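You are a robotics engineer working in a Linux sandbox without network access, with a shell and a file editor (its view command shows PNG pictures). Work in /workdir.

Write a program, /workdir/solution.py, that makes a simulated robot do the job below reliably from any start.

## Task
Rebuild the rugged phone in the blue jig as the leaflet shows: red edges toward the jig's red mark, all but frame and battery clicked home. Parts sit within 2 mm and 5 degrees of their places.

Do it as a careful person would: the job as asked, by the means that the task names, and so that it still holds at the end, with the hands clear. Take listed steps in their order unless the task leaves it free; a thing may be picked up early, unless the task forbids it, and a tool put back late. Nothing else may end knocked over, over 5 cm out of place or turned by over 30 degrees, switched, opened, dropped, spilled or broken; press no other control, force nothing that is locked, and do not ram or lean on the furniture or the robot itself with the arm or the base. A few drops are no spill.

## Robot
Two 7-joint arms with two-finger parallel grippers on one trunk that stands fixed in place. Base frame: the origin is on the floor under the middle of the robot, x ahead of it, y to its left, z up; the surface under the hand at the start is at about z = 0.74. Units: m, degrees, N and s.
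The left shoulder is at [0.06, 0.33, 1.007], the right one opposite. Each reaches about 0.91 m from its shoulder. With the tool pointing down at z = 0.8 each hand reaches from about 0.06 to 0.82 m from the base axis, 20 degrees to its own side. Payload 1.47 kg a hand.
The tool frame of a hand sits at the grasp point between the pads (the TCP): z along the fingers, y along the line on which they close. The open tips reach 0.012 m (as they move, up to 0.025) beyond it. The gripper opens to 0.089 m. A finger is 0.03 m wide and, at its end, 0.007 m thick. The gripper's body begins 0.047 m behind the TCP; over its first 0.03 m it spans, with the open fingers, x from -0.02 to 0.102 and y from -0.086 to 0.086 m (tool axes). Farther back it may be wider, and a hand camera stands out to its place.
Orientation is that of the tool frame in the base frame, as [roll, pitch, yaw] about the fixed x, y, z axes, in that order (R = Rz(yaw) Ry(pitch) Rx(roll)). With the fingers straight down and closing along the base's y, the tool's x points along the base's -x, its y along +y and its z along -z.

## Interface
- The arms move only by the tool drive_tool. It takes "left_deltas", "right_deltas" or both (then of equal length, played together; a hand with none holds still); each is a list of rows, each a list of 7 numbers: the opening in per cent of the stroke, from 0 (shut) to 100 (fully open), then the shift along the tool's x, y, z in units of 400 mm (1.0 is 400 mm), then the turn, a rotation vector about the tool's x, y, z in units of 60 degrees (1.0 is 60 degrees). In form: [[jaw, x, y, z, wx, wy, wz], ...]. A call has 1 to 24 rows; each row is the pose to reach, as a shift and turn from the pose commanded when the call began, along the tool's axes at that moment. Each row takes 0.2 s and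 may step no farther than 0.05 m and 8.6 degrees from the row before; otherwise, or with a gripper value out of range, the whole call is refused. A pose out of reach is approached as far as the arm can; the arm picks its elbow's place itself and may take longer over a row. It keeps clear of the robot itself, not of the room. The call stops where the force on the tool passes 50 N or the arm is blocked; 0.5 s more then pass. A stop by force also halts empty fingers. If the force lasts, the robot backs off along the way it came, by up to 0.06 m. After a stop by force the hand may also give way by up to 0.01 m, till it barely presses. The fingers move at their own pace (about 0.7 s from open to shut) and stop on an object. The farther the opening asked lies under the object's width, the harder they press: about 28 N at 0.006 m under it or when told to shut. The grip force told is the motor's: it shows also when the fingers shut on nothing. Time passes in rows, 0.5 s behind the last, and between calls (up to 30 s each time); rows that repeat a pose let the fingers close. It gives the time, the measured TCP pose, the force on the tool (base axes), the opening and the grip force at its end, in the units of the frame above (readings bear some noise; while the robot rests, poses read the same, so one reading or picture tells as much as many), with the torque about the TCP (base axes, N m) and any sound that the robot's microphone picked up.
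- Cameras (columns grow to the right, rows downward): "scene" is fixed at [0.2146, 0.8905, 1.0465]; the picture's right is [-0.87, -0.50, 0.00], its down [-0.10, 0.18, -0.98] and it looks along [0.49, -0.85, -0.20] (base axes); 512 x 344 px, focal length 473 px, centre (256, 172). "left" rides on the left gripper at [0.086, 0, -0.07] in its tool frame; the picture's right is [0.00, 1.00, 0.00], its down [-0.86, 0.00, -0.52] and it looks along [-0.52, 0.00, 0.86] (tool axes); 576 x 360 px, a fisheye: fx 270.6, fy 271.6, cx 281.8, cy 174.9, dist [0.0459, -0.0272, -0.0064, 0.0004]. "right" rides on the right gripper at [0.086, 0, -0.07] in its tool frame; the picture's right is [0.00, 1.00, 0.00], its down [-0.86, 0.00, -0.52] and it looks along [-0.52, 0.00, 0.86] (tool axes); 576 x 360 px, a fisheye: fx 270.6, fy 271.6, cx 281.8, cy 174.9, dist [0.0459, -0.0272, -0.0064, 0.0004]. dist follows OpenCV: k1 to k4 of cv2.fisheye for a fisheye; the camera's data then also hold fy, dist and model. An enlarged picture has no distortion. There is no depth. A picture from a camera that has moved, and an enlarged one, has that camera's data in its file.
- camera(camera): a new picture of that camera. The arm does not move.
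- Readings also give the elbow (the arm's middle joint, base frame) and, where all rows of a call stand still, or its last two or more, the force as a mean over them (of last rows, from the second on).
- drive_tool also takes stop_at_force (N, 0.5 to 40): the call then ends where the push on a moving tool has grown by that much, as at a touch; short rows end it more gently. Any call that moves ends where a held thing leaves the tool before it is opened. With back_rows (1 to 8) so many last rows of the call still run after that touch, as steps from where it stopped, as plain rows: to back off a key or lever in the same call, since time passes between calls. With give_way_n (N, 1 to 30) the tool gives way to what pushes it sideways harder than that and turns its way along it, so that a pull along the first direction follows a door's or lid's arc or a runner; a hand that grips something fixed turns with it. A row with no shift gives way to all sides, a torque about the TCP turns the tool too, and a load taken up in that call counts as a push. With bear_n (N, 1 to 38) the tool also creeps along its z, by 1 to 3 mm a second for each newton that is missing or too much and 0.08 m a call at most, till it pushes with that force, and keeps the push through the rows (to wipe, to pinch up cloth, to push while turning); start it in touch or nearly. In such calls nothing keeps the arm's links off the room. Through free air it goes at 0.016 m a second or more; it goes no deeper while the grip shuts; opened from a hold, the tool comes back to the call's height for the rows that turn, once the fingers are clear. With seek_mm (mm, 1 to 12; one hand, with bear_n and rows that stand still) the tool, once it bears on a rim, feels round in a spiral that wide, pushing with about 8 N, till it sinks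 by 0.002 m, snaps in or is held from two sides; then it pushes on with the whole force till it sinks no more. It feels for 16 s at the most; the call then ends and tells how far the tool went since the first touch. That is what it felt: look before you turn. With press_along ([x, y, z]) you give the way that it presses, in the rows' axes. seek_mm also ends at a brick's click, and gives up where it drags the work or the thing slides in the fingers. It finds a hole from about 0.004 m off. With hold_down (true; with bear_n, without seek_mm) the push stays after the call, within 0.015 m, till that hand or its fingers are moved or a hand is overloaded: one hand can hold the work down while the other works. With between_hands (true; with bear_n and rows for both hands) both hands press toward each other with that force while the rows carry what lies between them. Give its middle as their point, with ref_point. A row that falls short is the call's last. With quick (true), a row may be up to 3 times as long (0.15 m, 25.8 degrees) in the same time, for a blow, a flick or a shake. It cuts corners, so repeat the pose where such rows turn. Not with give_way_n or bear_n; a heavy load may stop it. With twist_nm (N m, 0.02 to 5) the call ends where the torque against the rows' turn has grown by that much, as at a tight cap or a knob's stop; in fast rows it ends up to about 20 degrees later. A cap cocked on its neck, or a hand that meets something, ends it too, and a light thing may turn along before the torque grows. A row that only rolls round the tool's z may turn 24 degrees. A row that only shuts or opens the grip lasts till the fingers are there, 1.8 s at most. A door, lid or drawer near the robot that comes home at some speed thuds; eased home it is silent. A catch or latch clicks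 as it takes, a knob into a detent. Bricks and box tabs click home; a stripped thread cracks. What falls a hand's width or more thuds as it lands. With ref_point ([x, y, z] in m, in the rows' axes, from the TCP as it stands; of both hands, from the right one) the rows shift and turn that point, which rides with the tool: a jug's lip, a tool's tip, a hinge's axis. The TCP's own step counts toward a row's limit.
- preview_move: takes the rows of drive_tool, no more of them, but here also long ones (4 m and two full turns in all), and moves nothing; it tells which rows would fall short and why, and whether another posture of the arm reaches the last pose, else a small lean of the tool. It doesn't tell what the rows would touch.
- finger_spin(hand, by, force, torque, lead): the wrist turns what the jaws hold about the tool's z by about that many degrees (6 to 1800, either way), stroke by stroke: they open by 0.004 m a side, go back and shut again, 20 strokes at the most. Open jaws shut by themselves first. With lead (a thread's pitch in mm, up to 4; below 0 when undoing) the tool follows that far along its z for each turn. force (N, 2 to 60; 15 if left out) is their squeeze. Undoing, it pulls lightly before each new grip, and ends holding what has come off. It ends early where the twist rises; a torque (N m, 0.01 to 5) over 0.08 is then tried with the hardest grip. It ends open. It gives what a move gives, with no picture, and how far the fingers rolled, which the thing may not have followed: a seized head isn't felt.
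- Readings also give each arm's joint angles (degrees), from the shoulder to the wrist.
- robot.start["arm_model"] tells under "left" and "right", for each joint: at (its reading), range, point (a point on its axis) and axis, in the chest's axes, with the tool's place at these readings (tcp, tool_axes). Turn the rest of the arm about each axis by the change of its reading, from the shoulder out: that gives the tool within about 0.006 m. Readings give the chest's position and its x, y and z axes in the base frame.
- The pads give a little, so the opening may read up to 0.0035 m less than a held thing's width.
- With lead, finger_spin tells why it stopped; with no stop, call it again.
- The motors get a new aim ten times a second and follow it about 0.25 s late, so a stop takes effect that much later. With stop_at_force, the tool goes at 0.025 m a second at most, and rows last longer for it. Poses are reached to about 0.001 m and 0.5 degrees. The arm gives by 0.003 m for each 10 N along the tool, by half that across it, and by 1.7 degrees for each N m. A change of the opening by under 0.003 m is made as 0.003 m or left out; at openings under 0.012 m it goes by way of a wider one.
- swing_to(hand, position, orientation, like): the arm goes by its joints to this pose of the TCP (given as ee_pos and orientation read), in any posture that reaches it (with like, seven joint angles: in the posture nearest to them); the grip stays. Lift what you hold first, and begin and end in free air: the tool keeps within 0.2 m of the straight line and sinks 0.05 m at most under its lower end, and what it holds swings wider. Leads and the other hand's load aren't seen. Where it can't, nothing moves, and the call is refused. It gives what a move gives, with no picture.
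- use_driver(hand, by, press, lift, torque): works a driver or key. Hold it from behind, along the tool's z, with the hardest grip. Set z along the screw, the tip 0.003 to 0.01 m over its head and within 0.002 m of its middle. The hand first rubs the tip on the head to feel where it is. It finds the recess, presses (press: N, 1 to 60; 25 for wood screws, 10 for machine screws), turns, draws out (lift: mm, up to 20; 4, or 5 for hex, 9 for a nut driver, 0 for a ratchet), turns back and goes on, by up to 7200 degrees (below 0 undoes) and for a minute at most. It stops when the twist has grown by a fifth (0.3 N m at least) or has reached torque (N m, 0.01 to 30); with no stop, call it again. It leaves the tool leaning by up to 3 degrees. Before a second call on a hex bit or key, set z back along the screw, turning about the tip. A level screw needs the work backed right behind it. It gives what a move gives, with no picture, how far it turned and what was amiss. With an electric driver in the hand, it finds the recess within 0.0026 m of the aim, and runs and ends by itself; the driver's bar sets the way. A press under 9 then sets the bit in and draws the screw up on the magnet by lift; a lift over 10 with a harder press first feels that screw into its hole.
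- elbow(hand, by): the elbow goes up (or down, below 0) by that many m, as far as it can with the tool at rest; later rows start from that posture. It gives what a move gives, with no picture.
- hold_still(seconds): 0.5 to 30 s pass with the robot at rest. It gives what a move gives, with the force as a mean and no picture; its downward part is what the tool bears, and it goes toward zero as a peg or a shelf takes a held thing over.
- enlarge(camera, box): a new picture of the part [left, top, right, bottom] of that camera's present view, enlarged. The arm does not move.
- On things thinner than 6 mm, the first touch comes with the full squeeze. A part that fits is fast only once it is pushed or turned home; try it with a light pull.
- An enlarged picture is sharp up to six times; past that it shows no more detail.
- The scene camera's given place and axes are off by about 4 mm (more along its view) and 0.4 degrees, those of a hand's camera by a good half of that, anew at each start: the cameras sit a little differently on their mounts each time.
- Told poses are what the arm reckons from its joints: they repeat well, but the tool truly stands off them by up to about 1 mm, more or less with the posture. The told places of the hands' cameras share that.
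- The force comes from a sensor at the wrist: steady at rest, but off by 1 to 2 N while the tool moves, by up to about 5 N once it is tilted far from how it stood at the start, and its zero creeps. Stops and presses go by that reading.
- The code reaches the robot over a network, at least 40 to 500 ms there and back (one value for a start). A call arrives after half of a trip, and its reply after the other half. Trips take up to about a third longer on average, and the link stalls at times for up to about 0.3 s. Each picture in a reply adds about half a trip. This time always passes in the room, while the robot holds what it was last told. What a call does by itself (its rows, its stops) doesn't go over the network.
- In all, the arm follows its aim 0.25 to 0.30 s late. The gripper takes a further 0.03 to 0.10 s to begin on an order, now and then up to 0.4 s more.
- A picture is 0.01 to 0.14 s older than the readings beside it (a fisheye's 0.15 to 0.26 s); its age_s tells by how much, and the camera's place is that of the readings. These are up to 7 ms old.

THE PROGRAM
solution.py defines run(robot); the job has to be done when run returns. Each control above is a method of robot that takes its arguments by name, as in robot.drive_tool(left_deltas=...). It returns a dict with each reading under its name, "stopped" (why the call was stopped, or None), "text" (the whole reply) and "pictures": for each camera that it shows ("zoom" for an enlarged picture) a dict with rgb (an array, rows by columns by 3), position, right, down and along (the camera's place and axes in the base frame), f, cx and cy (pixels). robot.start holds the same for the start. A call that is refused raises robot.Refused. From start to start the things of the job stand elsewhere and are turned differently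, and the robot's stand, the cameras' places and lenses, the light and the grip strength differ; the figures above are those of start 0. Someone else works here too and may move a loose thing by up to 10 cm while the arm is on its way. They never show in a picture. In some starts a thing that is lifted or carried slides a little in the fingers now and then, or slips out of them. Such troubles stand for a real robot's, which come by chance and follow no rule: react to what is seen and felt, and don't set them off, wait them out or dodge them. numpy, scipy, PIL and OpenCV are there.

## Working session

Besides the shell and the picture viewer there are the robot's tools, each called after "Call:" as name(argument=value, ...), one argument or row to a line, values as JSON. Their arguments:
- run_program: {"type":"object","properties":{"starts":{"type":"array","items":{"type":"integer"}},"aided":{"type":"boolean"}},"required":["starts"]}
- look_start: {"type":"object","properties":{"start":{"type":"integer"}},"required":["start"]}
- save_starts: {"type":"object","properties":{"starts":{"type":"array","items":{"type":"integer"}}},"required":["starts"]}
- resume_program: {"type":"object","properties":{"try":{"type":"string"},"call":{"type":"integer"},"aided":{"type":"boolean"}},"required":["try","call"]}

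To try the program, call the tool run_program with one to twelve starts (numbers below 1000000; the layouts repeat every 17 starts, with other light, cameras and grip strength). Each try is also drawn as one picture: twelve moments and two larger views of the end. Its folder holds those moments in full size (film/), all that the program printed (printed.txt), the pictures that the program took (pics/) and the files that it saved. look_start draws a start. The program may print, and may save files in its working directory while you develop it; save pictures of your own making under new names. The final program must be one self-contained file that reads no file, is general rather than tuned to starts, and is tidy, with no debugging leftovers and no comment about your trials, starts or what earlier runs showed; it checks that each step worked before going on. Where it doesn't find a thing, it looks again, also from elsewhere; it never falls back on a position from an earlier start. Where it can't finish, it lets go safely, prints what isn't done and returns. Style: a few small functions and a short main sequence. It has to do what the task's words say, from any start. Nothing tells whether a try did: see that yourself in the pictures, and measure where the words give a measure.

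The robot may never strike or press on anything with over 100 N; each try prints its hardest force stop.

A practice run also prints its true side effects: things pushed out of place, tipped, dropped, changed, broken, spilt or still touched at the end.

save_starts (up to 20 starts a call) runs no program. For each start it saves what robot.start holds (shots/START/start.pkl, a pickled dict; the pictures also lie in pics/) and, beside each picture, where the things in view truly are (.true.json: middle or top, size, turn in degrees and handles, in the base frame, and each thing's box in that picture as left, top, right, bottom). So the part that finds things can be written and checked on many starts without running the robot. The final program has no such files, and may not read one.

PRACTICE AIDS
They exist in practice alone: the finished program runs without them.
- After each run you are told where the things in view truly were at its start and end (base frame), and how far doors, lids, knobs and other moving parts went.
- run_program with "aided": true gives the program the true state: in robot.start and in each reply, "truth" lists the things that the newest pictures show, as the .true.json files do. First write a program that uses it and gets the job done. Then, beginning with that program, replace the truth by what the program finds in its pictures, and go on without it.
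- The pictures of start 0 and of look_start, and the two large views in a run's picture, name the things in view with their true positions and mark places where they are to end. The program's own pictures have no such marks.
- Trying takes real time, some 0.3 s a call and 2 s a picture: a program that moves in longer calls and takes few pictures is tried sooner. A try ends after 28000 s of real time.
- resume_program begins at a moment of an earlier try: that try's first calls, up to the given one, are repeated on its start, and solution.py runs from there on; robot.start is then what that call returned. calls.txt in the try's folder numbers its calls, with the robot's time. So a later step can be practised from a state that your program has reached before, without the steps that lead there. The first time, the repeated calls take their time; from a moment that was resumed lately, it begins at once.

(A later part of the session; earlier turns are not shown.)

Call:
run_program(
  starts=[2,5,15,18,23,26,29,30,33,34,37,41],
)

```text
start 2: the program ran to its end; ended at 1499 s after 739 calls; force stops 0; side effects: none; picture: runs/040_start2/film.png
truly, at the start (base frame, m): screen frame middle [0.687, 0.177, 0.744], turned 100.0 degrees; thick battery middle [0.75, 0.03, 0.755], turned -89.0 degrees; logic board middle [0.575, 0.028, 0.753], turned -89.0 degrees; charging board middle [0.66, 0.029, 0.753], turned -89.0 degrees; main camera middle [0.493, 0.412, 0.754], turned -96.0 degrees; wide camera middle [0.488, 0.36, 0.754], turned -96.0 degrees; earpiece middle [0.549, 0.406, 0.754], turned -96.0 degrees; large shield middle [0.543, 0.354, 0.753], turned -96.0 degrees; small shield middle [0.604, 0.4, 0.753], turned -96.0 degrees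; loudspeaker middle [0.599, 0.348, 0.754], turned -96.0 degrees; back shell middle [0.786, 0.195, 0.747], turned -82.0 degrees; lens cover middle [0.655, 0.342, 0.753], turned -96.0 degrees; finger sensor middle [0.716, 0.388, 0.753], turned -96.0 degrees; card hatch middle [0.71, 0.336, 0.753], turned -96.0 degrees; screw pot middle [0.556, 0.497, 0.752], turned -90.0 degrees; long parts board middle [0.602, 0.374, 0.745], turned -96.0 degrees
truly, at the end (base frame, m): screen frame middle [0.576, 0.21, 0.756], turned -90.0 degrees; thick battery middle [0.576, 0.199, 0.762], turned -90.0 degrees; logic board middle [0.576, 0.254, 0.761], turned -90.0 degrees; charging board middle [0.575, 0.155, 0.761], turned -90.0 degrees; main camera middle [0.59, 0.267, 0.765], turned -90.0 degrees; wide camera middle [0.573, 0.267, 0.765], turned -90.0 degrees; earpiece middle [0.559, 0.267, 0.765], turned -90.0 degrees; large shield middle [0.587, 0.242, 0.764], turned -90.0 degrees; small shield middle [0.561, 0.242, 0.764], turned -90.0 degrees; loudspeaker middle [0.586, 0.155, 0.765], turned -90.0 degrees; back shell middle [0.576, 0.21, 0.765], turned -90.0 degrees; lens cover middle [0.581, 0.267, 0.774], turned -90.0 degrees; finger sensor middle [0.575, 0.236, 0.774], turned -91.0 degrees; card hatch middle [0.576, 0.164, 0.774], turned -90.0 degrees; eyepiece middle [0.39, -0.274, 0.765], turned -90.0 degrees; eyepiece middle [0.39, -0.334, 0.765], turned -90.0 degrees
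thick battery: the hand was stopped on its way
thick battery: the hand was stopped on its way
thick battery: the hand was stopped on its way

start 5: the program ran to its end; ended at 1344 s after 719 calls; force stops 0; side effects: none; picture: runs/040_start5/film.png
truly, at the start (base frame, m): screen frame middle [0.692, 0.264, 0.744], turned -91.0 degrees; thick battery middle [0.725, 0.079, 0.755], turned -93.0 degrees; logic board middle [0.551, 0.089, 0.753], turned -93.0 degrees; charging board middle [0.635, 0.085, 0.753], turned -93.0 degrees; main camera middle [0.536, 0.48, 0.754], turned -94.0 degrees; wide camera middle [0.533, 0.428, 0.754], turned -94.0 degrees; earpiece middle [0.592, 0.476, 0.754], turned -94.0 degrees; large shield middle [0.589, 0.424, 0.753], turned -94.0 degrees; small shield middle [0.648, 0.472, 0.753], turned -94.0 degrees; loudspeaker middle [0.645, 0.421, 0.754], turned -94.0 degrees; vibration motor middle [0.704, 0.469, 0.754], turned -94.0 degrees; back shell middle [0.78, 0.26, 0.747], turned -90.0 degrees; lens cover middle [0.701, 0.417, 0.753], turned -94.0 degrees; finger sensor middle [0.76, 0.465, 0.753], turned -94.0 degrees; card hatch middle [0.757, 0.414, 0.753], turned -94.0 degrees; stage clip middle [0.374, -0.12, 0.759], turned 180.0 degrees
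truly, at the end (base frame, m): screen frame middle [0.575, 0.26, 0.756], turned -90.0 degrees; thick battery middle [0.575, 0.25, 0.762], turned -90.0 degrees; logic board middle [0.575, 0.304, 0.761], turned -90.0 degrees; charging board middle [0.575, 0.205, 0.761], turned -90.0 degrees; main camera middle [0.589, 0.317, 0.765], turned -90.0 degrees; large shield middle [0.586, 0.292, 0.764], turned -91.0 degrees; small shield middle [0.56, 0.292, 0.764], turned -90.0 degrees; loudspeaker middle [0.586, 0.205, 0.765], turned -90.0 degrees; back shell middle [0.575, 0.26, 0.765], turned -90.0 degrees; lens cover middle [0.581, 0.317, 0.774], turned -90.0 degrees; finger sensor middle [0.575, 0.286, 0.774], turned -92.0 degrees; card hatch middle [0.575, 0.214, 0.774], turned -90.0 degrees; eyepiece middle [0.39, -0.284, 0.765], turned -90.0 degrees; pillar cap middle [0.305, -0.27, 0.748], turned -90.0 degrees; eyepiece middle [0.39, -0.224, 0.765], turned -90.0 degrees; stop collar middle [0.305, -0.205, 0.747], turned -90.0 degrees
large shield: the hand was stopped on its way
thick battery: the hand was stopped on its way

start 15: the program ran to its end; ended at 1475 s after 681 calls; force stops 0; side effects: none; picture: runs/040_start15/film.png
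truly, at the start (base frame, m): screen frame middle [0.689, 0.233, 0.744], turned 91.0 degrees; thick battery middle [0.755, 0.07, 0.755], turned -90.0 degrees; logic board middle [0.58, 0.07, 0.753], turned -90.0 degrees; charging board middle [0.665, 0.07, 0.753], turned -90.0 degrees; main camera middle [0.516, 0.474, 0.754], turned -98.0 degrees; wide camera middle [0.508, 0.423, 0.754], turned -98.0 degrees; earpiece middle [0.571, 0.466, 0.754], turned -98.0 degrees; large shield middle [0.564, 0.415, 0.753], turned -98.0 degrees; small shield middle [0.627, 0.458, 0.753], turned -98.0 degrees; loudspeaker middle [0.619, 0.407, 0.754], turned -98.0 degrees; back shell middle [0.775, 0.258, 0.747], turned -85.0 degrees; lens cover middle [0.675, 0.399, 0.753], turned -98.0 degrees; card hatch middle [0.73, 0.391, 0.753], turned -98.0 degrees; pot lid middle [0.525, 0.6, 0.744], turned -90.0 degrees; screw pot middle [0.556, 0.547, 0.752], turned -90.0 degrees; stage clip middle [0.374, -0.12, 0.759], turned 180.0 degrees
truly, at the end (base frame, m): screen frame middle [0.575, 0.26, 0.756], turned -90.0 degrees; thick battery middle [0.575, 0.249, 0.762], turned -90.0 degrees; logic board middle [0.575, 0.304, 0.761], turned -90.0 degrees; charging board middle [0.575, 0.205, 0.761], turned -90.0 degrees; main camera middle [0.589, 0.317, 0.765], turned -90.0 degrees; wide camera middle [0.572, 0.317, 0.765], turned -90.0 degrees; large shield middle [0.586, 0.292, 0.764], turned -90.0 degrees; small shield middle [0.56, 0.292, 0.764], turned -90.0 degrees; loudspeaker middle [0.586, 0.204, 0.765], turned -90.0 degrees; back shell middle [0.575, 0.26, 0.765], turned -90.0 degrees; lens cover middle [0.581, 0.316, 0.774], turned -90.0 degrees; finger sensor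 middle [0.575, 0.286, 0.774], turned -91.0 degrees; card hatch middle [0.575, 0.214, 0.774], turned -90.0 degrees; eyepiece middle [0.39, -0.284, 0.765], turned -90.0 degrees; pillar cap middle [0.305, -0.27, 0.748], turned -90.0 degrees; eyepiece middle [0.39, -0.224, 0.765], turned -90.0 degrees

start 18: the program ran to its end; ended at 1520 s after 759 calls; force stops 0; side effects: none; picture: runs/040_start18/film.png
truly, at the start (base frame, m): screen frame middle [0.433, 0.227, 0.744], turned 110.0 degrees; thick battery middle [0.749, 0.031, 0.755], turned -89.0 degrees; logic board middle [0.574, 0.03, 0.753], turned -89.0 degrees; charging board middle [0.659, 0.03, 0.753], turned -89.0 degrees; main camera middle [0.552, 0.416, 0.754], turned -88.0 degrees; wide camera middle [0.554, 0.365, 0.754], turned -88.0 degrees; earpiece middle [0.608, 0.419, 0.754], turned -88.0 degrees; large shield middle [0.61, 0.367, 0.753], turned -88.0 degrees; small shield middle [0.664, 0.421, 0.753], turned -88.0 degrees; loudspeaker middle [0.666, 0.369, 0.754], turned -88.0 degrees; back shell middle [0.709, 0.196, 0.747], turned -119.0 degrees; lens cover middle [0.721, 0.371, 0.753], turned -88.0 degrees; card hatch middle [0.777, 0.373, 0.753], turned -88.0 degrees; screw pot middle [0.556, 0.497, 0.752], turned -90.0 degrees; pot lid middle [0.525, 0.55, 0.744], turned -90.0 degrees; screw pot middle [0.618, 0.497, 0.752], turned -90.0 degrees
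truly, at the end (base frame, m): screen frame middle [0.575, 0.21, 0.756], turned -90.0 degrees; thick battery middle [0.576, 0.2, 0.762], turned -90.0 degrees; logic board middle [0.575, 0.254, 0.761], turned -90.0 degrees; charging board middle [0.575, 0.155, 0.761], turned -90.0 degrees; main camera middle [0.589, 0.267, 0.765], turned -90.0 degrees; wide camera middle [0.573, 0.267, 0.765], turned -90.0 degrees; earpiece middle [0.558, 0.267, 0.765], turned -90.0 degrees; large shield middle [0.586, 0.242, 0.764], turned -90.0 degrees; small shield middle [0.56, 0.242, 0.764], turned -90.0 degrees; loudspeaker middle [0.586, 0.155, 0.765], turned -90.0 degrees; back shell middle [0.575, 0.21, 0.765], turned -90.0 degrees; lens cover middle [0.581, 0.267, 0.774], turned -90.0 degrees; finger sensor middle [0.575, 0.236, 0.774], turned -91.0 degrees; card hatch middle [0.575, 0.164, 0.774], turned -90.0 degrees; eyepiece middle [0.39, -0.274, 0.765], turned -90.0 degrees; eyepiece middle [0.39, -0.334, 0.765], turned -90.0 degrees
back shell: it is not where it was seen

start 23: the program ran to its end; ended at 1257 s after 639 calls; force stops 0; side effects: none; picture: runs/040_start23/film.png
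truly, at the start (base frame, m): screen frame middle [0.418, 0.213, 0.744], turned 59.0 degrees; thick battery middle [0.671, 0.028, 0.755], turned -89.0 degrees; logic board middle [0.496, 0.025, 0.753], turned -89.0 degrees; charging board middle [0.581, 0.026, 0.753], turned -89.0 degrees; main camera middle [0.487, 0.429, 0.754], turned -91.0 degrees; wide camera middle [0.487, 0.377, 0.754], turned -91.0 degrees; earpiece middle [0.543, 0.428, 0.754], turned -91.0 degrees; large shield middle [0.543, 0.376, 0.753], turned -91.0 degrees; small shield middle [0.599, 0.428, 0.753], turned -91.0 degrees; loudspeaker middle [0.599, 0.376, 0.754], turned -91.0 degrees; back shell middle [0.712, 0.249, 0.747], turned -95.0 degrees; lens cover middle [0.655, 0.375, 0.753], turned -91.0 degrees; card hatch middle [0.711, 0.374, 0.753], turned -91.0 degrees; screw pot middle [0.506, 0.497, 0.752], turned -90.0 degrees; microscope head middle [0.564, -0.085, 0.8], turned -90.0 degrees; pot lid middle [0.475, 0.55, 0.744], turned -90.0 degrees
truly, at the end (base frame, m): screen frame middle [0.525, 0.21, 0.756], turned -90.0 degrees; thick battery middle [0.671, 0.028, 0.755], turned -89.0 degrees; logic board middle [0.525, 0.254, 0.761], turned -90.0 degrees; charging board middle [0.525, 0.155, 0.761], turned -90.0 degrees; main camera middle [0.539, 0.267, 0.765], turned -91.0 degrees; wide camera middle [0.523, 0.267, 0.765], turned -90.0 degrees; earpiece middle [0.508, 0.267, 0.765], turned -90.0 degrees; large shield middle [0.536, 0.242, 0.764], turned -90.0 degrees; small shield middle [0.589, 0.387, 0.746], turned -84.0 degrees; loudspeaker middle [0.609, 0.397, 0.747], turned -90.0 degrees; back shell middle [0.712, 0.249, 0.747], turned -95.0 degrees; lens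 cover middle [0.684, 0.391, 0.753], turned -94.0 degrees; card hatch middle [0.74, 0.387, 0.753], turned -94.0 degrees; screw pot middle [0.506, 0.497, 0.752], turned -90.0 degrees; eyepiece middle [0.34, -0.274, 0.765], turned -90.0 degrees; eyepiece middle [0.34, -0.334, 0.765], turned -90.0 degrees
main camera: it was not gripped
small shield: the hand was stopped on its way
small shield: the fingers met something
small shield: the fingers met something
small shield: the fingers met something
small shield: the fingers met something
small shield: the fingers met something
small shield: it is not where it was seen
small shield: the fingers met something
small shield: the fingers met something
small shield: the fingers met something
small shield: the fingers met something
small shield: the fingers met something
Stopped: the small shield could not be fitted. Not fitted: small shield, vibration motor, loudspeaker, thick battery, back shell, lens cover, finger sensor, card hatch.

start 26: the program ran to its end; ended at 1469 s after 698 calls; force stops 0; side effects: none; picture: runs/040_start26/film.png
truly, at the start (base frame, m): screen frame middle [0.44, 0.232, 0.744], turned -57.0 degrees; thick battery middle [0.755, 0.07, 0.755], turned -90.0 degrees; logic board middle [0.58, 0.07, 0.753], turned -90.0 degrees; charging board middle [0.665, 0.07, 0.753], turned -90.0 degrees; main camera middle [0.563, 0.469, 0.754], turned -87.0 degrees; wide camera middle [0.566, 0.417, 0.754], turned -87.0 degrees; earpiece middle [0.619, 0.471, 0.754], turned -87.0 degrees; large shield middle [0.622, 0.42, 0.753], turned -87.0 degrees; small shield middle [0.675, 0.474, 0.753], turned -87.0 degrees; loudspeaker middle [0.678, 0.422, 0.754], turned -87.0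 degrees; vibration motor middle [0.731, 0.477, 0.754], turned -87.0 degrees; back shell middle [0.709, 0.222, 0.747], turned -28.0 degrees; lens cover middle [0.733, 0.425, 0.753], turned -87.0 degrees; finger sensor middle [0.787, 0.48, 0.753], turned -87.0 degrees; card hatch middle [0.789, 0.428, 0.753], turned -87.0 degrees; microscope head middle [0.614, -0.035, 0.8], turned -90.0 degrees
truly, at the end (base frame, m): screen frame middle [0.575, 0.26, 0.756], turned -90.0 degrees; thick battery middle [0.576, 0.25, 0.762], turned -90.0 degrees; logic board middle [0.575, 0.304, 0.761], turned -90.0 degrees; charging board middle [0.575, 0.205, 0.761], turned -90.0 degrees; main camera middle [0.589, 0.317, 0.765], turned -90.0 degrees; wide camera middle [0.573, 0.317, 0.765], turned -89.0 degrees; earpiece middle [0.558, 0.317, 0.765], turned -90.0 degrees; large shield middle [0.586, 0.292, 0.764], turned -90.0 degrees; small shield middle [0.56, 0.292, 0.764], turned -90.0 degrees; loudspeaker middle [0.586, 0.205, 0.765], turned -90.0 degrees; back shell middle [0.575, 0.26, 0.765], turned -90.0 degrees; lens cover middle [0.581, 0.317, 0.774], turned -90.0 degrees; finger sensor middle [0.575, 0.286, 0.774], turned -90.0 degrees; card hatch middle [0.575, 0.214, 0.774], turned -90.0 degrees; eyepiece middle [0.39, -0.284, 0.765], turned -90.0 degrees; pillar cap middle [0.305, -0.27, 0.748], turned -90.0 degrees

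start 29: the program ran to its end; ended at 1444 s after 733 calls; force stops 0; side effects: none; picture: runs/040_start29/film.png
truly, at the start (base frame, m): screen frame middle [0.727, 0.229, 0.744], turned 93.0 degrees; thick battery middle [0.804, 0.05, 0.755], turned -88.0 degrees; logic board middle [0.629, 0.043, 0.753], turned -88.0 degrees; charging board middle [0.714, 0.046, 0.753], turned -88.0 degrees; main camera middle [0.522, 0.403, 0.754], turned -88.0 degrees; wide camera middle [0.524, 0.351, 0.754], turned -88.0 degrees; earpiece middle [0.578, 0.405, 0.754], turned -88.0 degrees; large shield middle [0.58, 0.353, 0.753], turned -88.0 degrees; small shield middle [0.634, 0.407, 0.753], turned -88.0 degrees; loudspeaker middle [0.636, 0.355, 0.754], turned -88.0 degrees; back shell middle [0.814, 0.186, 0.747], turned -88.0 degrees; lens cover middle [0.692, 0.356, 0.753], turned -88.0 degrees; finger sensor middle [0.746, 0.41, 0.753], turned -88.0 degrees; card hatch middle [0.748, 0.358, 0.753], turned -88.0 degrees; stage clip middle [0.424, -0.17, 0.759], turned 180.0 degrees; stage disc middle [0.36, -0.175, 0.744], turned -90.0 degrees
truly, at the end (base frame, m): screen frame middle [0.625, 0.21, 0.756], turned -90.0 degrees; thick battery middle [0.625, 0.2, 0.762], turned -90.0 degrees; logic board middle [0.625, 0.254, 0.761], turned -90.0 degrees; charging board middle [0.625, 0.155, 0.761], turned -90.0 degrees; main camera middle [0.639, 0.267, 0.765], turned -90.0 degrees; wide camera middle [0.622, 0.267, 0.765], turned -90.0 degrees; earpiece middle [0.608, 0.267, 0.765], turned -90.0 degrees; large shield middle [0.636, 0.242, 0.764], turned -90.0 degrees; small shield middle [0.61, 0.242, 0.764], turned -90.0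 degrees; loudspeaker middle [0.636, 0.155, 0.765], turned -91.0 degrees; back shell middle [0.625, 0.21, 0.765], turned -90.0 degrees; lens cover middle [0.631, 0.267, 0.774], turned -90.0 degrees; finger sensor middle [0.625, 0.236, 0.774], turned -91.0 degrees; card hatch middle [0.625, 0.164, 0.774], turned -90.0 degrees; pillar cap middle [0.355, -0.32, 0.748], turned -90.0 degrees; stop collar middle [0.355, -0.255, 0.747], turned -90.0 degrees

start 30: the program ran to its end; ended at 1235 s after 686 calls; force stops 0; side effects: none; picture: runs/040_start30/film.png
truly, at the start (base frame, m): screen frame middle [0.636, 0.182, 0.744], turned -93.0 degrees; thick battery middle [0.616, 0.033, 0.755], turned -89.0 degrees; logic board middle [0.441, 0.03, 0.753], turned -89.0 degrees; charging board middle [0.526, 0.031, 0.753], turned -89.0 degrees; main camera middle [0.491, 0.395, 0.754], turned -83.0 degrees; wide camera middle [0.498, 0.344, 0.754], turned -83.0 degrees; earpiece middle [0.546, 0.403, 0.754], turned -83.0 degrees; large shield middle [0.553, 0.351, 0.753], turned -83.0 degrees; small shield middle [0.602, 0.41, 0.753], turned -83.0 degrees; loudspeaker middle [0.609, 0.358, 0.754], turned -83.0 degrees; vibration motor middle [0.658, 0.417, 0.754], turned -83.0 degrees; back shell middle [0.732, 0.199, 0.747], turned -92.0 degrees; lens cover middle [0.664, 0.365, 0.753], turned -83.0 degrees; finger sensor middle [0.713, 0.424, 0.753], turned -83.0 degrees; card hatch middle [0.72, 0.372, 0.753], turned -83.0 degrees; screw pot middle [0.506, 0.497, 0.752], turned -90.0 degrees
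truly, at the end (base frame, m): screen frame middle [0.525, 0.21, 0.756], turned -90.0 degrees; thick battery middle [0.525, 0.199, 0.762], turned -90.0 degrees; logic board middle [0.525, 0.254, 0.761], turned -90.0 degrees; charging board middle [0.525, 0.155, 0.761], turned -90.0 degrees; main camera middle [0.539, 0.267, 0.765], turned -90.0 degrees; wide camera middle [0.523, 0.267, 0.765], turned -90.0 degrees; earpiece middle [0.508, 0.267, 0.765], turned -90.0 degrees; large shield middle [0.536, 0.242, 0.764], turned -90.0 degrees; small shield middle [0.51, 0.242, 0.764], turned -90.0 degrees; loudspeaker middle [0.536, 0.155, 0.765], turned -90.0 degrees; back shell middle [0.525, 0.21, 0.765], turned -90.0 degrees; lens cover middle [0.531, 0.267, 0.774], turned -90.0 degrees; finger sensor middle [0.525, 0.236, 0.774], turned -90.0 degrees; card hatch middle [0.525, 0.164, 0.774], turned -90.0 degrees; screw pot middle [0.506, 0.497, 0.752], turned -90.0 degrees; eyepiece middle [0.34, -0.274, 0.765], turned -90.0 degrees
back shell: it is not where it was seen

start 33: the program ran to its end; ended at 1160 s after 635 calls; force stops 0; side effects: none; picture: runs/040_start33/film.png
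truly, at the start (base frame, m): screen frame middle [0.388, 0.239, 0.744], turned 96.0 degrees; thick battery middle [0.631, 0.069, 0.755], turned -90.0 degrees; logic board middle [0.456, 0.069, 0.753], turned -90.0 degrees; charging board middle [0.541, 0.069, 0.753], turned -90.0 degrees; main camera middle [0.503, 0.469, 0.754], turned -92.0 degrees; wide camera middle [0.502, 0.417, 0.754], turned -92.0 degrees; earpiece middle [0.559, 0.467, 0.754], turned -92.0 degrees; large shield middle [0.558, 0.415, 0.753], turned -92.0 degrees; small shield middle [0.615, 0.465, 0.753], turned -92.0 degrees; loudspeaker middle [0.614, 0.413, 0.754], turned -92.0 degrees; back shell middle [0.691, 0.222, 0.747], turned -5.0 degrees; lens cover middle [0.67, 0.412, 0.753], turned -92.0 degrees; finger sensor middle [0.727, 0.462, 0.753], turned -92.0 degrees; card hatch middle [0.726, 0.41, 0.753], turned -92.0 degrees; microscope head middle [0.564, -0.035, 0.8], turned -90.0 degrees; narrow parts board middle [0.546, 0.069, 0.745], turned -90.0 degrees
truly, at the end (base frame, m): screen frame middle [0.525, 0.26, 0.756], turned -90.0 degrees; thick battery middle [0.525, 0.25, 0.762], turned -90.0 degrees; logic board middle [0.525, 0.304, 0.761], turned -90.0 degrees; charging board middle [0.525, 0.205, 0.761], turned -90.0 degrees; main camera middle [0.539, 0.317, 0.765], turned -90.0 degrees; large shield middle [0.536, 0.292, 0.764], turned -90.0 degrees; small shield middle [0.51, 0.292, 0.764], turned -90.0 degrees; loudspeaker middle [0.536, 0.205, 0.765], turned -90.0 degrees; back shell middle [0.525, 0.26, 0.765], turned -90.0 degrees; lens cover middle [0.531, 0.317, 0.774], turned -90.0 degrees; finger sensor middle [0.525, 0.286, 0.774], turned -90.0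 degrees; card hatch middle [0.525, 0.214, 0.774], turned -90.0 degrees; eyepiece middle [0.34, -0.284, 0.765], turned -90.0 degrees; eyepiece middle [0.34, -0.224, 0.765], turned -90.0 degrees; screw pot middle [0.506, 0.547, 0.752], turned -90.0 degrees; pillar cap middle [0.255, -0.27, 0.748], turned -90.0 degrees

start 34: the program ran to its end; ended at 9 s after 6 calls; force stops 0; side effects: none; picture: runs/040_start34/film.png
truly, at the start (base frame, m): screen frame middle [0.678, 0.17, 0.744], turned -92.0 degrees; thick battery middle [0.71, 0.03, 0.755], turned -89.0 degrees; logic board middle [0.535, 0.027, 0.753], turned -89.0 degrees; charging board middle [0.62, 0.028, 0.753], turned -89.0 degrees; main camera middle [0.56, 0.428, 0.754], turned -97.0 degrees; wide camera middle [0.554, 0.376, 0.754], turned -97.0 degrees; earpiece middle [0.615, 0.421, 0.754], turned -97.0 degrees; large shield middle [0.609, 0.369, 0.753], turned -97.0 degrees; small shield middle [0.671, 0.414, 0.753], turned -97.0 degrees; loudspeaker middle [0.665, 0.363, 0.754], turned -97.0 degrees; back shell middle [0.779, 0.19, 0.747], turned -95.0 degrees; lens cover middle [0.72, 0.356, 0.753], turned -97.0 degrees; finger sensor middle [0.782, 0.401, 0.753], turned -97.0 degrees; card hatch middle [0.776, 0.349, 0.753], turned -97.0 degrees; microscope head middle [0.614, -0.085, 0.8], turned -90.0 degrees; stage clip middle [0.374, -0.17, 0.759], turned 180.0 degrees
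truly, at the end (base frame, m): screen frame middle [0.678, 0.17, 0.744], turned -92.0 degrees; thick battery middle [0.71, 0.03, 0.755], turned -89.0 degrees; logic board middle [0.535, 0.027, 0.753], turned -89.0 degrees; charging board middle [0.62, 0.028, 0.753], turned -89.0 degrees; main camera middle [0.56, 0.428, 0.754], turned -97.0 degrees; wide camera middle [0.554, 0.376, 0.754], turned -97.0 degrees; earpiece middle [0.615, 0.421, 0.754], turned -97.0 degrees; large shield middle [0.609, 0.369, 0.753], turned -97.0 degrees; small shield middle [0.671, 0.414, 0.753], turned -97.0 degrees; loudspeaker middle [0.665, 0.363, 0.754], turned -97.0 degrees; back shell middle [0.779, 0.19, 0.747], turned -95.0 degrees; lens cover middle [0.72, 0.356, 0.753], turned -97.0 degrees; finger sensor middle [0.782, 0.401, 0.753], turned -97.0 degrees; card hatch middle [0.776, 0.349, 0.753], turned -97.0 degrees; eyepiece middle [0.39, -0.274, 0.765], turned -90.0 degrees; eyepiece middle [0.39, -0.334, 0.765], turned -90.0 degrees
Stopped: the hand was stopped on its way. Not fitted: screen frame, logic board, charging board, wide camera, earpiece, main camera, large shield, small shield, vibration motor, loudspeaker, thick battery, back shell, lens cover, finger sensor, card hatch.

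start 37: the program ran to its end; ended at 1594 s after 808 calls; force stops 1, the hardest at 50 N; side effects: none; picture: runs/040_start37/film.png
truly, at the start (base frame, m): screen frame middle [0.628, 0.201, 0.744], turned -92.0 degrees; thick battery middle [0.692, 0.048, 0.755], turned -83.0 degrees; logic board middle [0.518, 0.028, 0.753], turned -83.0 degrees; charging board middle [0.603, 0.038, 0.753], turned -83.0 degrees; main camera middle [0.484, 0.419, 0.754], turned -96.0 degrees; wide camera middle [0.479, 0.368, 0.754], turned -96.0 degrees; earpiece middle [0.54, 0.413, 0.754], turned -96.0 degrees; large shield middle [0.535, 0.362, 0.753], turned -96.0 degrees; small shield middle [0.596, 0.408, 0.753], turned -96.0 degrees; loudspeaker middle [0.59, 0.356, 0.754], turned -96.0 degrees; vibration motor middle [0.651, 0.402, 0.754], turned -96.0 degrees; back shell middle [0.721, 0.193, 0.747], turned -81.0 degrees; lens cover middle [0.646, 0.35, 0.753], turned -96.0 degrees; finger sensor middle [0.707, 0.396, 0.753], turned -96.0 degrees; card hatch middle [0.702, 0.344, 0.753], turned -96.0 degrees; microscope head middle [0.564, -0.085, 0.8], turned -90.0 degrees
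truly, at the end (base frame, m): screen frame middle [0.525, 0.21, 0.756], turned -90.0 degrees; thick battery middle [0.525, 0.199, 0.762], turned -90.0 degrees; logic board middle [0.525, 0.254, 0.761], turned -90.0 degrees; charging board middle [0.525, 0.155, 0.761], turned -90.0 degrees; main camera middle [0.539, 0.267, 0.765], turned -90.0 degrees; wide camera middle [0.523, 0.267, 0.765], turned -90.0 degrees; earpiece middle [0.508, 0.267, 0.765], turned -90.0 degrees; large shield middle [0.536, 0.242, 0.764], turned -90.0 degrees; small shield middle [0.51, 0.242, 0.764], turned -90.0 degrees; loudspeaker middle [0.536, 0.155, 0.765], turned -90.0 degrees; back shell middle [0.525, 0.21, 0.765], turned -90.0 degrees; lens cover middle [0.531, 0.267, 0.774], turned -90.0 degrees; finger sensor middle [0.525, 0.236, 0.774], turned -91.0 degrees; card hatch middle [0.525, 0.164, 0.774], turned -90.0 degrees; screw pot middle [0.506, 0.497, 0.752], turned -90.0 degrees; eyepiece middle [0.34, -0.274, 0.765], turned -90.0 degrees
screen frame: it was not gripped
screen frame: the hand was stopped on its way
screen frame: it is not where it was seen
screen frame: it is not where it was seen
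thick battery: the hand was stopped on its way
thick battery: it is not where it was seen
thick battery: it is not where it was seen
thick battery: the hand was stopped on its way
back shell: the hand was stopped on its way

start 41: the program ran to its end; ended at 8 s after 6 calls; force stops 0; side effects: none; picture: runs/040_start41/film.png
truly, at the start (base frame, m): screen frame middle [0.646, 0.206, 0.744], turned 87.0 degrees; thick battery middle [0.709, 0.039, 0.755], turned -91.0 degrees; logic board middle [0.534, 0.041, 0.753], turned -91.0 degrees; charging board middle [0.619, 0.04, 0.753], turned -91.0 degrees; main camera middle [0.502, 0.411, 0.754], turned -91.0 degrees; wide camera middle [0.501, 0.359, 0.754], turned -91.0 degrees; earpiece middle [0.558, 0.41, 0.754], turned -91.0 degrees; large shield middle [0.557, 0.358, 0.753], turned -91.0 degrees; small shield middle [0.614, 0.409, 0.753], turned -91.0 degrees; loudspeaker middle [0.613, 0.357, 0.754], turned -91.0 degrees; back shell middle [0.728, 0.213, 0.747], turned -91.0 degrees; lens cover middle [0.669, 0.356, 0.753], turned -91.0 degrees; finger sensor middle [0.726, 0.406, 0.753], turned -91.0 degrees; card hatch middle [0.725, 0.354, 0.753], turned -91.0 degrees; microscope head middle [0.564, -0.085, 0.8], turned -90.0 degrees; stage clip middle [0.324, -0.17, 0.759], turned 180.0 degrees
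truly, at the end (base frame, m): screen frame middle [0.646, 0.206, 0.744], turned 87.0 degrees; thick battery middle [0.709, 0.039, 0.755], turned -91.0 degrees; logic board middle [0.534, 0.041, 0.753], turned -91.0 degrees; charging board middle [0.619, 0.04, 0.753], turned -91.0 degrees; main camera middle [0.502, 0.411, 0.754], turned -91.0 degrees; wide camera middle [0.501, 0.359, 0.754], turned -91.0 degrees; earpiece middle [0.558, 0.41, 0.754], turned -91.0 degrees; large shield middle [0.557, 0.358, 0.753], turned -91.0 degrees; small shield middle [0.614, 0.409, 0.753], turned -91.0 degrees; loudspeaker middle [0.613, 0.357, 0.754], turned -91.0 degrees; back shell middle [0.728, 0.213, 0.747], turned -91.0 degrees; lens cover middle [0.669, 0.356, 0.753], turned -91.0 degrees; finger sensor middle [0.726, 0.406, 0.753], turned -91.0 degrees; card hatch middle [0.725, 0.354, 0.753], turned -91.0 degrees; eyepiece middle [0.34, -0.274, 0.765], turned -90.0 degrees; eyepiece middle [0.34, -0.334, 0.765], turned -90.0 degrees
Stopped: the hand was stopped on its way. Not fitted: screen frame, logic board, charging board, wide camera, earpiece, main camera, large shield, small shield, vibration motor, loudspeaker, thick battery, back shell, lens cover, finger sensor, card hatch.
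```

```bash
cd /workdir; ls; ls runs | tail -30; cat runs/040_start34/calls.txt; cat runs/040_start34/printed.txt; cat runs/040_start34/dbg.txt | head -50
```

```text
dev
pics
runs
shots
solution.py
start0
036_start0
036_start10
036_start13
036_start16
036_start3
036_start7
037_start0
037_start13
037_start16
037_start3
038_start0
038_start13
038_start3
039_start13
039_start16
039_start3
039_start4
039_start6
040_start15
040_start18
040_start2
040_start23
040_start26
040_start29
040_start30
040_start33
040_start34
040_start37
040_start41
040_start5
1 0.2 s camera
2 3.5 s drive_tool
3 3.8 s camera
4 7.0 s drive_tool
5 8.0 s drive_tool
6 9.0 s drive_tool
Stopped: the hand was stopped on its way. Not fitted: screen frame, logic board, charging board, wide camera, earpiece, main camera, large shield, small shield, vibration motor, loudspeaker, thick battery, back shell, lens cover, finger sensor, card hatch.
  rec all 
    t7 [ 385.9  402.7 1037.2  115.8   10.7   -0.2] F [-0.4  0.2 -0.3] w88.8 None
!! Stopped: the hand was stopped on its way. Not fitted: screen frame, logic board, charging board, wide camera, earpiece, main camera, large shield, small shield, vibration motor, loudspeaker, thick battery, back shell, lens cover, finger sensor, card hatch.
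    t9 [ 386.   402.6 1037.   115.8   11.1   -0.1] F [-0.3  0.3 -0.4] w88.8 None
real 7.830862998962402 cpu 0.46218134
```

```bash
cd /workdir/dev; wc src/*; cat src/a_geom.py src/d_hand.py
```

```text
   54   223  1510 src/a_geom.py
  100   893  5322 src/b_shapes.py
   54   383  2554 src/b_table.py
  181  1254  9747 src/c_view.py
  122   794  6483 src/d_hand.py
  153  1101  8243 src/e_find.py
  259  1404 10939 src/f_work.py
  923  6052 44798 total
"""Rebuilds the rugged phone with the left hand. Lengths are in mm, angles in degrees.

Every part has a model of its edges. The model is searched for in the hand camera's pictures, the part is
gripped, lined up with its seat while it is in the hand, set down, and pressed until it is heard to snap.
A thing's own axes: x toward its red edge, z up from its underside.
The hand's axes: x toward its camera, y along the closing line, z up along the fingers.
"""
from dataclasses import dataclass, replace
from operator import itemgetter

import cv2
import numpy as np
from scipy.spatial.transform import Rotation

inv, first = np.linalg.inv, itemgetter(0)
UP = np.array([0.0, 0.0, 1.0])
TABLE = 740.0


class Trouble(Exception):
    """A step did not work out."""


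# ---------------------------------------------------------------- geometry

def pose(place=(0, 0, 0), yaw=0.0, lean=0.0, roll=0.0):
    """A 4x4 pose; a positive lean raises the x axis."""
    m = np.eye(4)
    m[:3, :3] = Rotation.from_euler("ZYX", [yaw, -lean, roll], degrees=True).as_matrix()
    m[:3, 3] = place
    return m


def angles(m):
    """Yaw, lean and roll of a pose."""
    return Rotation.from_matrix(m[:3, :3]).as_euler("ZYX", degrees=True) * [1, -1, 1]


def apply(m, points):
    return np.asarray(points) @ m[:3, :3].T + m[:3, 3]


def shifted(m, by):
    return pose(by) @ m


def upright(m):
    return pose(m[:3, 3], angles(m)[0])


def wrap(angle, period=360.0):
    return (angle + period / 2) % period - period / 2


# ---------------------------------------------------------------- moving

FLIP = np.diag([1.0, -1, -1, 1])
OPEN, CLEAR_HEIGHT, PAD_HALF = 89.0, 818.0, 15.3
SIDE_GIVE = 0.15  # mm for each N
SHOULDER = np.array([60.0, 330, 1007])
LENS = np.array([86.0, 0, 70])
LENS_AXES = np.array([[0, -1, 0], [-0.857, 0, 0.515], [-0.515, 0, -0.857]])


def in_reach(goal):
    """Whether the left arm gets its hand to a pose with the elbow still bent."""
    shoulder = apply(inv(goal), SHOULDER)
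    return np.hypot(np.hypot(*shoulder[:2]) - 76, shoulder[2] - 247) < 636


def unwound(heading):
    """A heading within half a turn of the middle of the wrist's range."""
    return wrap(heading - 20) + 20


def raised(goal, height=CLEAR_HEIGHT):
    return shifted(goal, UP * max(0.0, height - goal[2, 3]))


class Hand:
    """One arm, moved by absolute poses, and its camera."""

    def __init__(self, robot, side):
        self.robot, self.side, self.snapped, self.mount = robot, side, False, np.eye(4)
        self.fisheye = robot.camera(camera=side)["pictures"][side]
        self.read(robot.start)
        self.aim, self.jaw = self.pose, self.opening
        self.heading = unwound(angles(self.pose)[0])

    def read(self, reply):
        self.reply = reply
        tool = pose(np.array(reply[self.side + "_ee_pos"]) * 1000)
        tool[:3, :3] = Rotation.from_euler("xyz", reply[self.side + "_orientation"], degrees=True).as_matrix()
        self.pose, self.opening = tool @ FLIP, reply[self.side + "_grip_width"] * 1000
        self.force = np.array(reply.get(self.side + "_mean force") or reply[self.side + "_force"])
        self.holds = reply[self.side + "_grasp_force"] > 5 and self.opening > 2
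        self.flipped = reply[self.side + "_joint angles"][1] < 0
        self.snapped |= any(line.startswith("heard") and "snap" in line for line in reply.get("text", "").splitlines())

    def move(self, goal=None, jaw=None, step=40.0, rest=0, **options):
        """Goes straight to a pose, in rows of this step. False if it was stopped or fell short."""
        goal = self.aim if goal is None else goal
        self.jaw = self.jaw if jaw is None else jaw
        start = np.r_[self.aim[:3, 3], self.heading, angles(self.aim)[1:]]
        way = np.r_[goal[:3, 3], angles(goal)] - start
        way[3] = wrap(way[3]) if abs(wrap(way[3])) < 15 else unwound(angles(goal)[0]) - self.heading
        count = int(max(1, np.linalg.norm(way[:3]) / step + 0.99, np.linalg.norm(way[3:]) / 7 + 0.99))
        stations = [start + way * min(1, (i + 1) / count) for i in range(count + rest)]
        for done in range(0, len(stations), 20):
            batch = stations[done:done + 20]
            rows = [self.row(pose(s[:3], *s[3:])) for s in batch]
            self.read(self.robot.drive_tool(**{self.side + "_deltas": rows}, **options))
            self.aim, self.heading = pose(batch[-1][:3], *batch[-1][3:]), batch[-1][3]
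            if self.reply["stopped"] or "out of reach" in self.reply["text"]:
                share = (self.pose[:3, 3] - start[:3]) @ way[:3] / max(way[:3] @ way[:3], 1e-6)
                end = start + way * np.clip(share, 0, 1)
                self.aim, self.heading = pose(end[:3], *end[3:]), end[3]
                if "stop_at_force" not in options:
                    self.settle(0)
                return False
        if rest and abs(self.force[2]) < 3:
            self.settle(0.5)
        return True

    def settle(self, play):
        """Takes the measured pose as the commanded one, but for this much play."""
        turns = angles(self.pose) + np.clip(wrap(angles(self.aim) - angles(self.pose)), -0.7 * play, 0.7 * play)
        self.heading += wrap(turns[0] - self.heading)
        self.aim = pose(self.pose[:3, 3] + np.clip((self.aim - self.pose)[:3, 3], -play, play), *turns)

    def lengthwise(self, at):
        """The turn, 0 or 180, that lays the pads along a thing's x axis with the lesser roll of the wrist."""
        return 180 * (abs(wrap(self.heading - angles(at)[0])) > 135)

    def travel(self, goal, jaw=None, height=CLEAR_HEIGHT, **options):
        """Rises clear of the work and goes across to a pose, or to above it."""
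        risen = self.aim[2, 3] > height - 1 or self.move(raised(self.aim, height), step=15)
        if not (risen and self.move(raised(goal, height), jaw, rest=3, **options)):
            raise Trouble("the hand was stopped on its way")

    def lower(self, goal, beyond=0.0):
        """Goes down to a pose, then slowly this much beyond it. True if it met something."""
        near = shifted(goal, UP * (4 if beyond else 0))
        if self.aim[2, 3] > near[2, 3] and not self.move(near, step=4, rest=0 if beyond else 2, stop_at_force=4):
            return True
        return bool(beyond) and not self.move(shifted(goal, -UP * beyond), step=1, stop_at_force=2.5)

    def push(self, most):
        """Pushes straight down from a touch, steering against sideways forces, till a snap or this force."""
        start, zero, drift = self.pose, self.force, np.zeros(3)
        for _ in range(25):
            load = self.force - zero
            if self.snapped or load[2] > most:
                break
            side = (SIDE_GIVE * load + (start - self.pose)[:3, 3]) * [1, 1, 0]
            drift += 0.35 * side
            if not self.move(shifted(self.aim, 0.8 * side + drift - UP * np.clip(0.3 * (most + 1 - load[2]), 0.5, 1.6)), rest=3):
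                break
        self.move(start, step=5)

    def row(self, goal):
        delta = inv(self.aim @ FLIP) @ goal @ FLIP
        turn = Rotation.from_matrix(delta[:3, :3]).as_rotvec(degrees=True)
        return [float(v) for v in (np.clip(self.jaw / 0.89, 0, 100), *(delta[:3, 3] / 400), *(turn / 60))]

    def look(self, place, radius):
        """An enlarged picture of what lies within this radius of a place."""
        x, y, z = ray = LENS_AXES @ (apply(inv(self.pose), place) - LENS)
        eye = self.fisheye
        scale = eye["f"] * np.arctan2(np.hypot(x, y), z) / max(np.hypot(x, y), 1e-6)
        size = np.array(eye["rgb"].shape[1::-1])
        half = np.clip(eye["f"] * np.arctan2(radius, np.linalg.norm(ray)), 45, size[1] / 2)
        middle = np.clip([eye["cx"] + scale * x, eye["cy"] + scale * y], half, size - half)
        box = [int(v) for v in (*(middle - half), *(middle + half))]
        picture = self.robot.enlarge(camera=self.side, box=box)["pictures"]["zoom"]
        return View(picture, self.pose, self.opening, self.mount)
```

```bash
cd /workdir/dev; cat src/e_find.py
```

```text
# ---------------------------------------------------------------- finding

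SURVEY = [(x, y) for i, x in enumerate((330, 500, 670, 840)) for y in (505, 340, 175, 10)[::(-1) ** i]]
WORK_DEPTH = 272.0  # from the jig to just before the leaflet
LEVEL = [pose()]
TILTS = LEVEL + [pose(-UP * tilt / 6.5, 0, tilt * np.cos(way), tilt * np.sin(way))
                 for tilt in (12, 24) for way in np.radians(range(0, 360, 720 // tilt))]


def shows_red(view, part, at):
    """Whether there is a red edge where a part at this pose has its own."""
    strip = np.mgrid[0.36:0.55:24j, -0.25:0.25:9j, 1:2].T[0] * part.size
    colour = np.log(view.sample(view.pixels(apply(at, strip))) + 1)
    return (colour[..., 0] - colour[..., 1]).mean(0).max() > 0.2


def recognise(view, white, part, guess, reach, keep=1):
    """Matches of a part at any turn, by its edges, its colours and the plain ground around it."""
    resolution = np.clip(part.radius / 45, 0.33, 1.2) * (1.6 if reach > 50 else 1)
    step = np.degrees(2 * resolution / part.radius)

    def penalty(plan):
        own = plan.off_colour(part.tint, white, 0, 0.4 * min(part.size[:2]))
        ring = part.radius + 3, part.radius + 9
        ground = 0.1 * np.clip(plan.off_colour((-3, -2, 3), white, *ring) - 0.7, 0, 1) + 0.4 * plan.clutter(*ring)
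        return 0.3 * np.clip(own - 0.7, 0, 1.5) + ground * (part.radius < 25)

    def red_end_first(score, at):
        ends = [end for end in (at, at @ pose(yaw=180)) if shows_red(view, part, end)]
        return (score, ends[0]) if ends else (score - 0.12, at)

    turns = np.arange(-part.period / 2, part.period / 2, step)
    matches = search(view, part.shape, guess, reach, turns, resolution, penalty=penalty, keep=keep)
    return [red_end_first(*match) for match in matches] if part.period == 360 else matches


def measure(view, shape, guess, reach, swing, doubt, others=(), tilts=(), enough=0.62):
    """The exact pose of a shape within this reach and swing of a guess, or near one of these tilts; None if not there."""
    radius = np.linalg.norm(shape.edges[:, :2], axis=1).max()
    resolution = np.clip(radius / 150, 0.25, 0.4)
    turns = np.linspace(-swing, swing, 2 * int(np.radians(swing) * radius / resolution / 2) + 1) if swing > 1 else [0]

    def match(guess, doubt, reaches):
        score, start = search(view, shape, guess, reach, turns, resolution, others, lambda plan: 0.003 * plan.squares())[0]
        at, share, _ = fit([view], shape, start, doubt, others, reaches)
        return share, score, at

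    share, score, at = match(guess, doubt, (6, 4, 3, 2, 2))
    if share < 0.85 and tilts:
        askew = max((match(guess @ tilt, (3, 3, 2.5, 2, 4, 4), (12, 9, 6, 4, 3, 2)) for tilt in tilts), key=first)
        if askew[0] > share + 0.12:
            share, score, at = askew
    return at if share > 0.4 and share + score > enough else None


class Bench:
    """The working hand and what it knows of the table."""

    def __init__(self, robot):
        Hand(robot, "right").move(pose((300, -300, 1060), 180))
        self.hand = Hand(robot, "left")
        self.jig = Part("jig", JIG, (176, 83, 0), (-8, -29, 26), 360)
        self.built = JIG
        self.views, self.white, self.heights, self.lie = {}, None, {}, 90.0

    def overhead(self, place, radius):
        """A picture from as nearly straight above a place as the arm gets."""
        self.hand.travel(pose((np.clip(place[0] + radius / 2 - 38, 350, 620), np.clip(place[1], 0, 600), 990), 0, 31), OPEN)
        return self.hand.look(place, radius)

    def survey(self, offset):
        self.views = {(x, y): self.overhead((x, y, TABLE + 10), 110) for x, y in np.add(SURVEY, offset)}
        self.white = np.median([np.median(view.image, axis=(0, 1)) for view in self.views.values()], axis=0)

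    def likely(self, part):
        """The poses in the work area at which the survey shows something like a part."""
        height = TABLE + (12.5 if part is self.jig else 0 if part.long else 11)
        yaw = self.lie if part.period == ROUND else 90
        depth = np.inf if part is self.jig else self.jig.at[0, 3] + WORK_DEPTH
        matches = [match for spot, view in self.views.items() if spot[0] - 90 < depth
                   for match in recognise(view, self.white, part, pose((*spot, height), yaw), 90, keep=3) if match[1][0, 3] < depth]
        matches.sort(key=first, reverse=True)
        poses = []
        for score, at in matches:
            if score > matches[0][0] - 0.15 and all(np.linalg.norm((at - other)[:2, 3]) > 20 for other in poses):
                poses.append(at)
        return poses[:5]

    def inspect(self, part, guesses, reach=30):
        """The best (score, pose) of a part in close looks at these guesses."""
        matches = [recognise(self.overhead(at[:3, 3], part.radius + reach + 5), self.white, part, at, reach)[0] for at in guesses]
        return max(matches, key=first, default=(0, None))

    def locate(self, part):
        """Finds a part where it was or where the last survey shows it, else by a new survey from other places."""
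        known = part.at is not None
        score, at = self.inspect(part, [part.at], 45) if known else self.inspect(part, self.likely(part))
        if score < 0.53:
            self.survey((0, 45, -45)[part.searches % 3])
            part.searches += 1
            score, at = max((max(score + 0.15, 0.48) if known else score, at), self.inspect(part, self.likely(part)), key=first)
        if score < 0.45:
            raise Trouble("it was not found")
        if part.period == 180 and not known:
            self.lie = angles(at)[0]  # round parts are taken to lie like their neighbours
        part.at = at

    def level(self):
        """Sets the jig's height by its end bar; the arm tells another height once its shoulder has flipped."""
        hand, jig = self.hand, self.jig
        if hand.flipped not in self.heights and not hand.holds:
            bar, back = replace(jig, at=jig.at @ pose((94, 0, 0)), size=(0, 0, 5)), hand.aim
            feel_height(hand, bar, Grip(hand.lengthwise(jig.at)))
            if not self.heights or abs(bar.at[2, 3] - jig.at[2, 3]) < 3.2:
                jig.at[2, 3] = self.heights[hand.flipped] = bar.at[2, 3]
            hand.travel(back)
        jig.at[2, 3] = self.heights.get(hand.flipped, jig.at[2, 3])

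    def ground(self, at):
        """This pose, let down on what lies under it."""
        place, boxes = apply(inv(self.jig.at), at[:3, 3])[:2], self.built.boxes
        under = ((boxes[:, 0, :2] <= place) & (place <= boxes[:, 1, :2])).all(1)
        return pose((*at[:2, 3], self.jig.at[2, 3] + boxes[under, 1, 2].max(initial=-8)), angles(at)[0])

    def free_spot(self):
        """The emptiest place on the table in front of the jig."""
        middle = np.array([self.jig.at[0, 3] - 135, self.jig.at[1, 3], TABLE])
        clutter = Plan(self.overhead(middle, 120), middle, 110, 1.0).clutter(0, 55)[55:-55, 85:-85]
        row, column = np.unravel_index(clutter.argmin(), clutter.shape)
        return middle + [column - 25, row - 55, 0]

    def calibrate(self):
        """Finds the jig by sight and touch, and the camera's mount by looking at it from four sides."""
        hand, jig = self.hand, self.jig
        self.locate(jig)
        views = []
        for turn in (90, 0, -90, -180):
            hand.travel(shifted(jig.at, UP * 100) @ pose(yaw=turn), OPEN)
            views.append(hand.look(jig.at[:3, 3], jig.radius))
        seen = np.array([search(view, JIG, jig.at, 10, np.arange(-2, 2.1, 0.5), 0.5)[0][1] for view in views])
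        jig.at = pose((*seen[:, :2, 3].mean(0), jig.at[2, 3]), np.mean([angles(at)[0] for at in seen]))
        self.level()
        rough = pose(np.mean([view.camera[:3, :3].T @ (jig.at - at)[:3, 3] for view, at in zip(views, seen)], axis=0))
        for view in views:
            view.camera = view.camera @ rough
        jig.at, share, fine = fit(views, JIG, jig.at, (2, 2, 0.05, 1, 0.02, 0.02, 2, 2, 2, 0.4, 0.4, 0.4), reaches=(8, 6, 4, 3, 3))
        if share < 0.3:
            raise Trouble("the jig could not be measured")
        hand.mount = rough @ fine
        for view in self.views.values():
            view.camera = view.camera @ hand.mount
```

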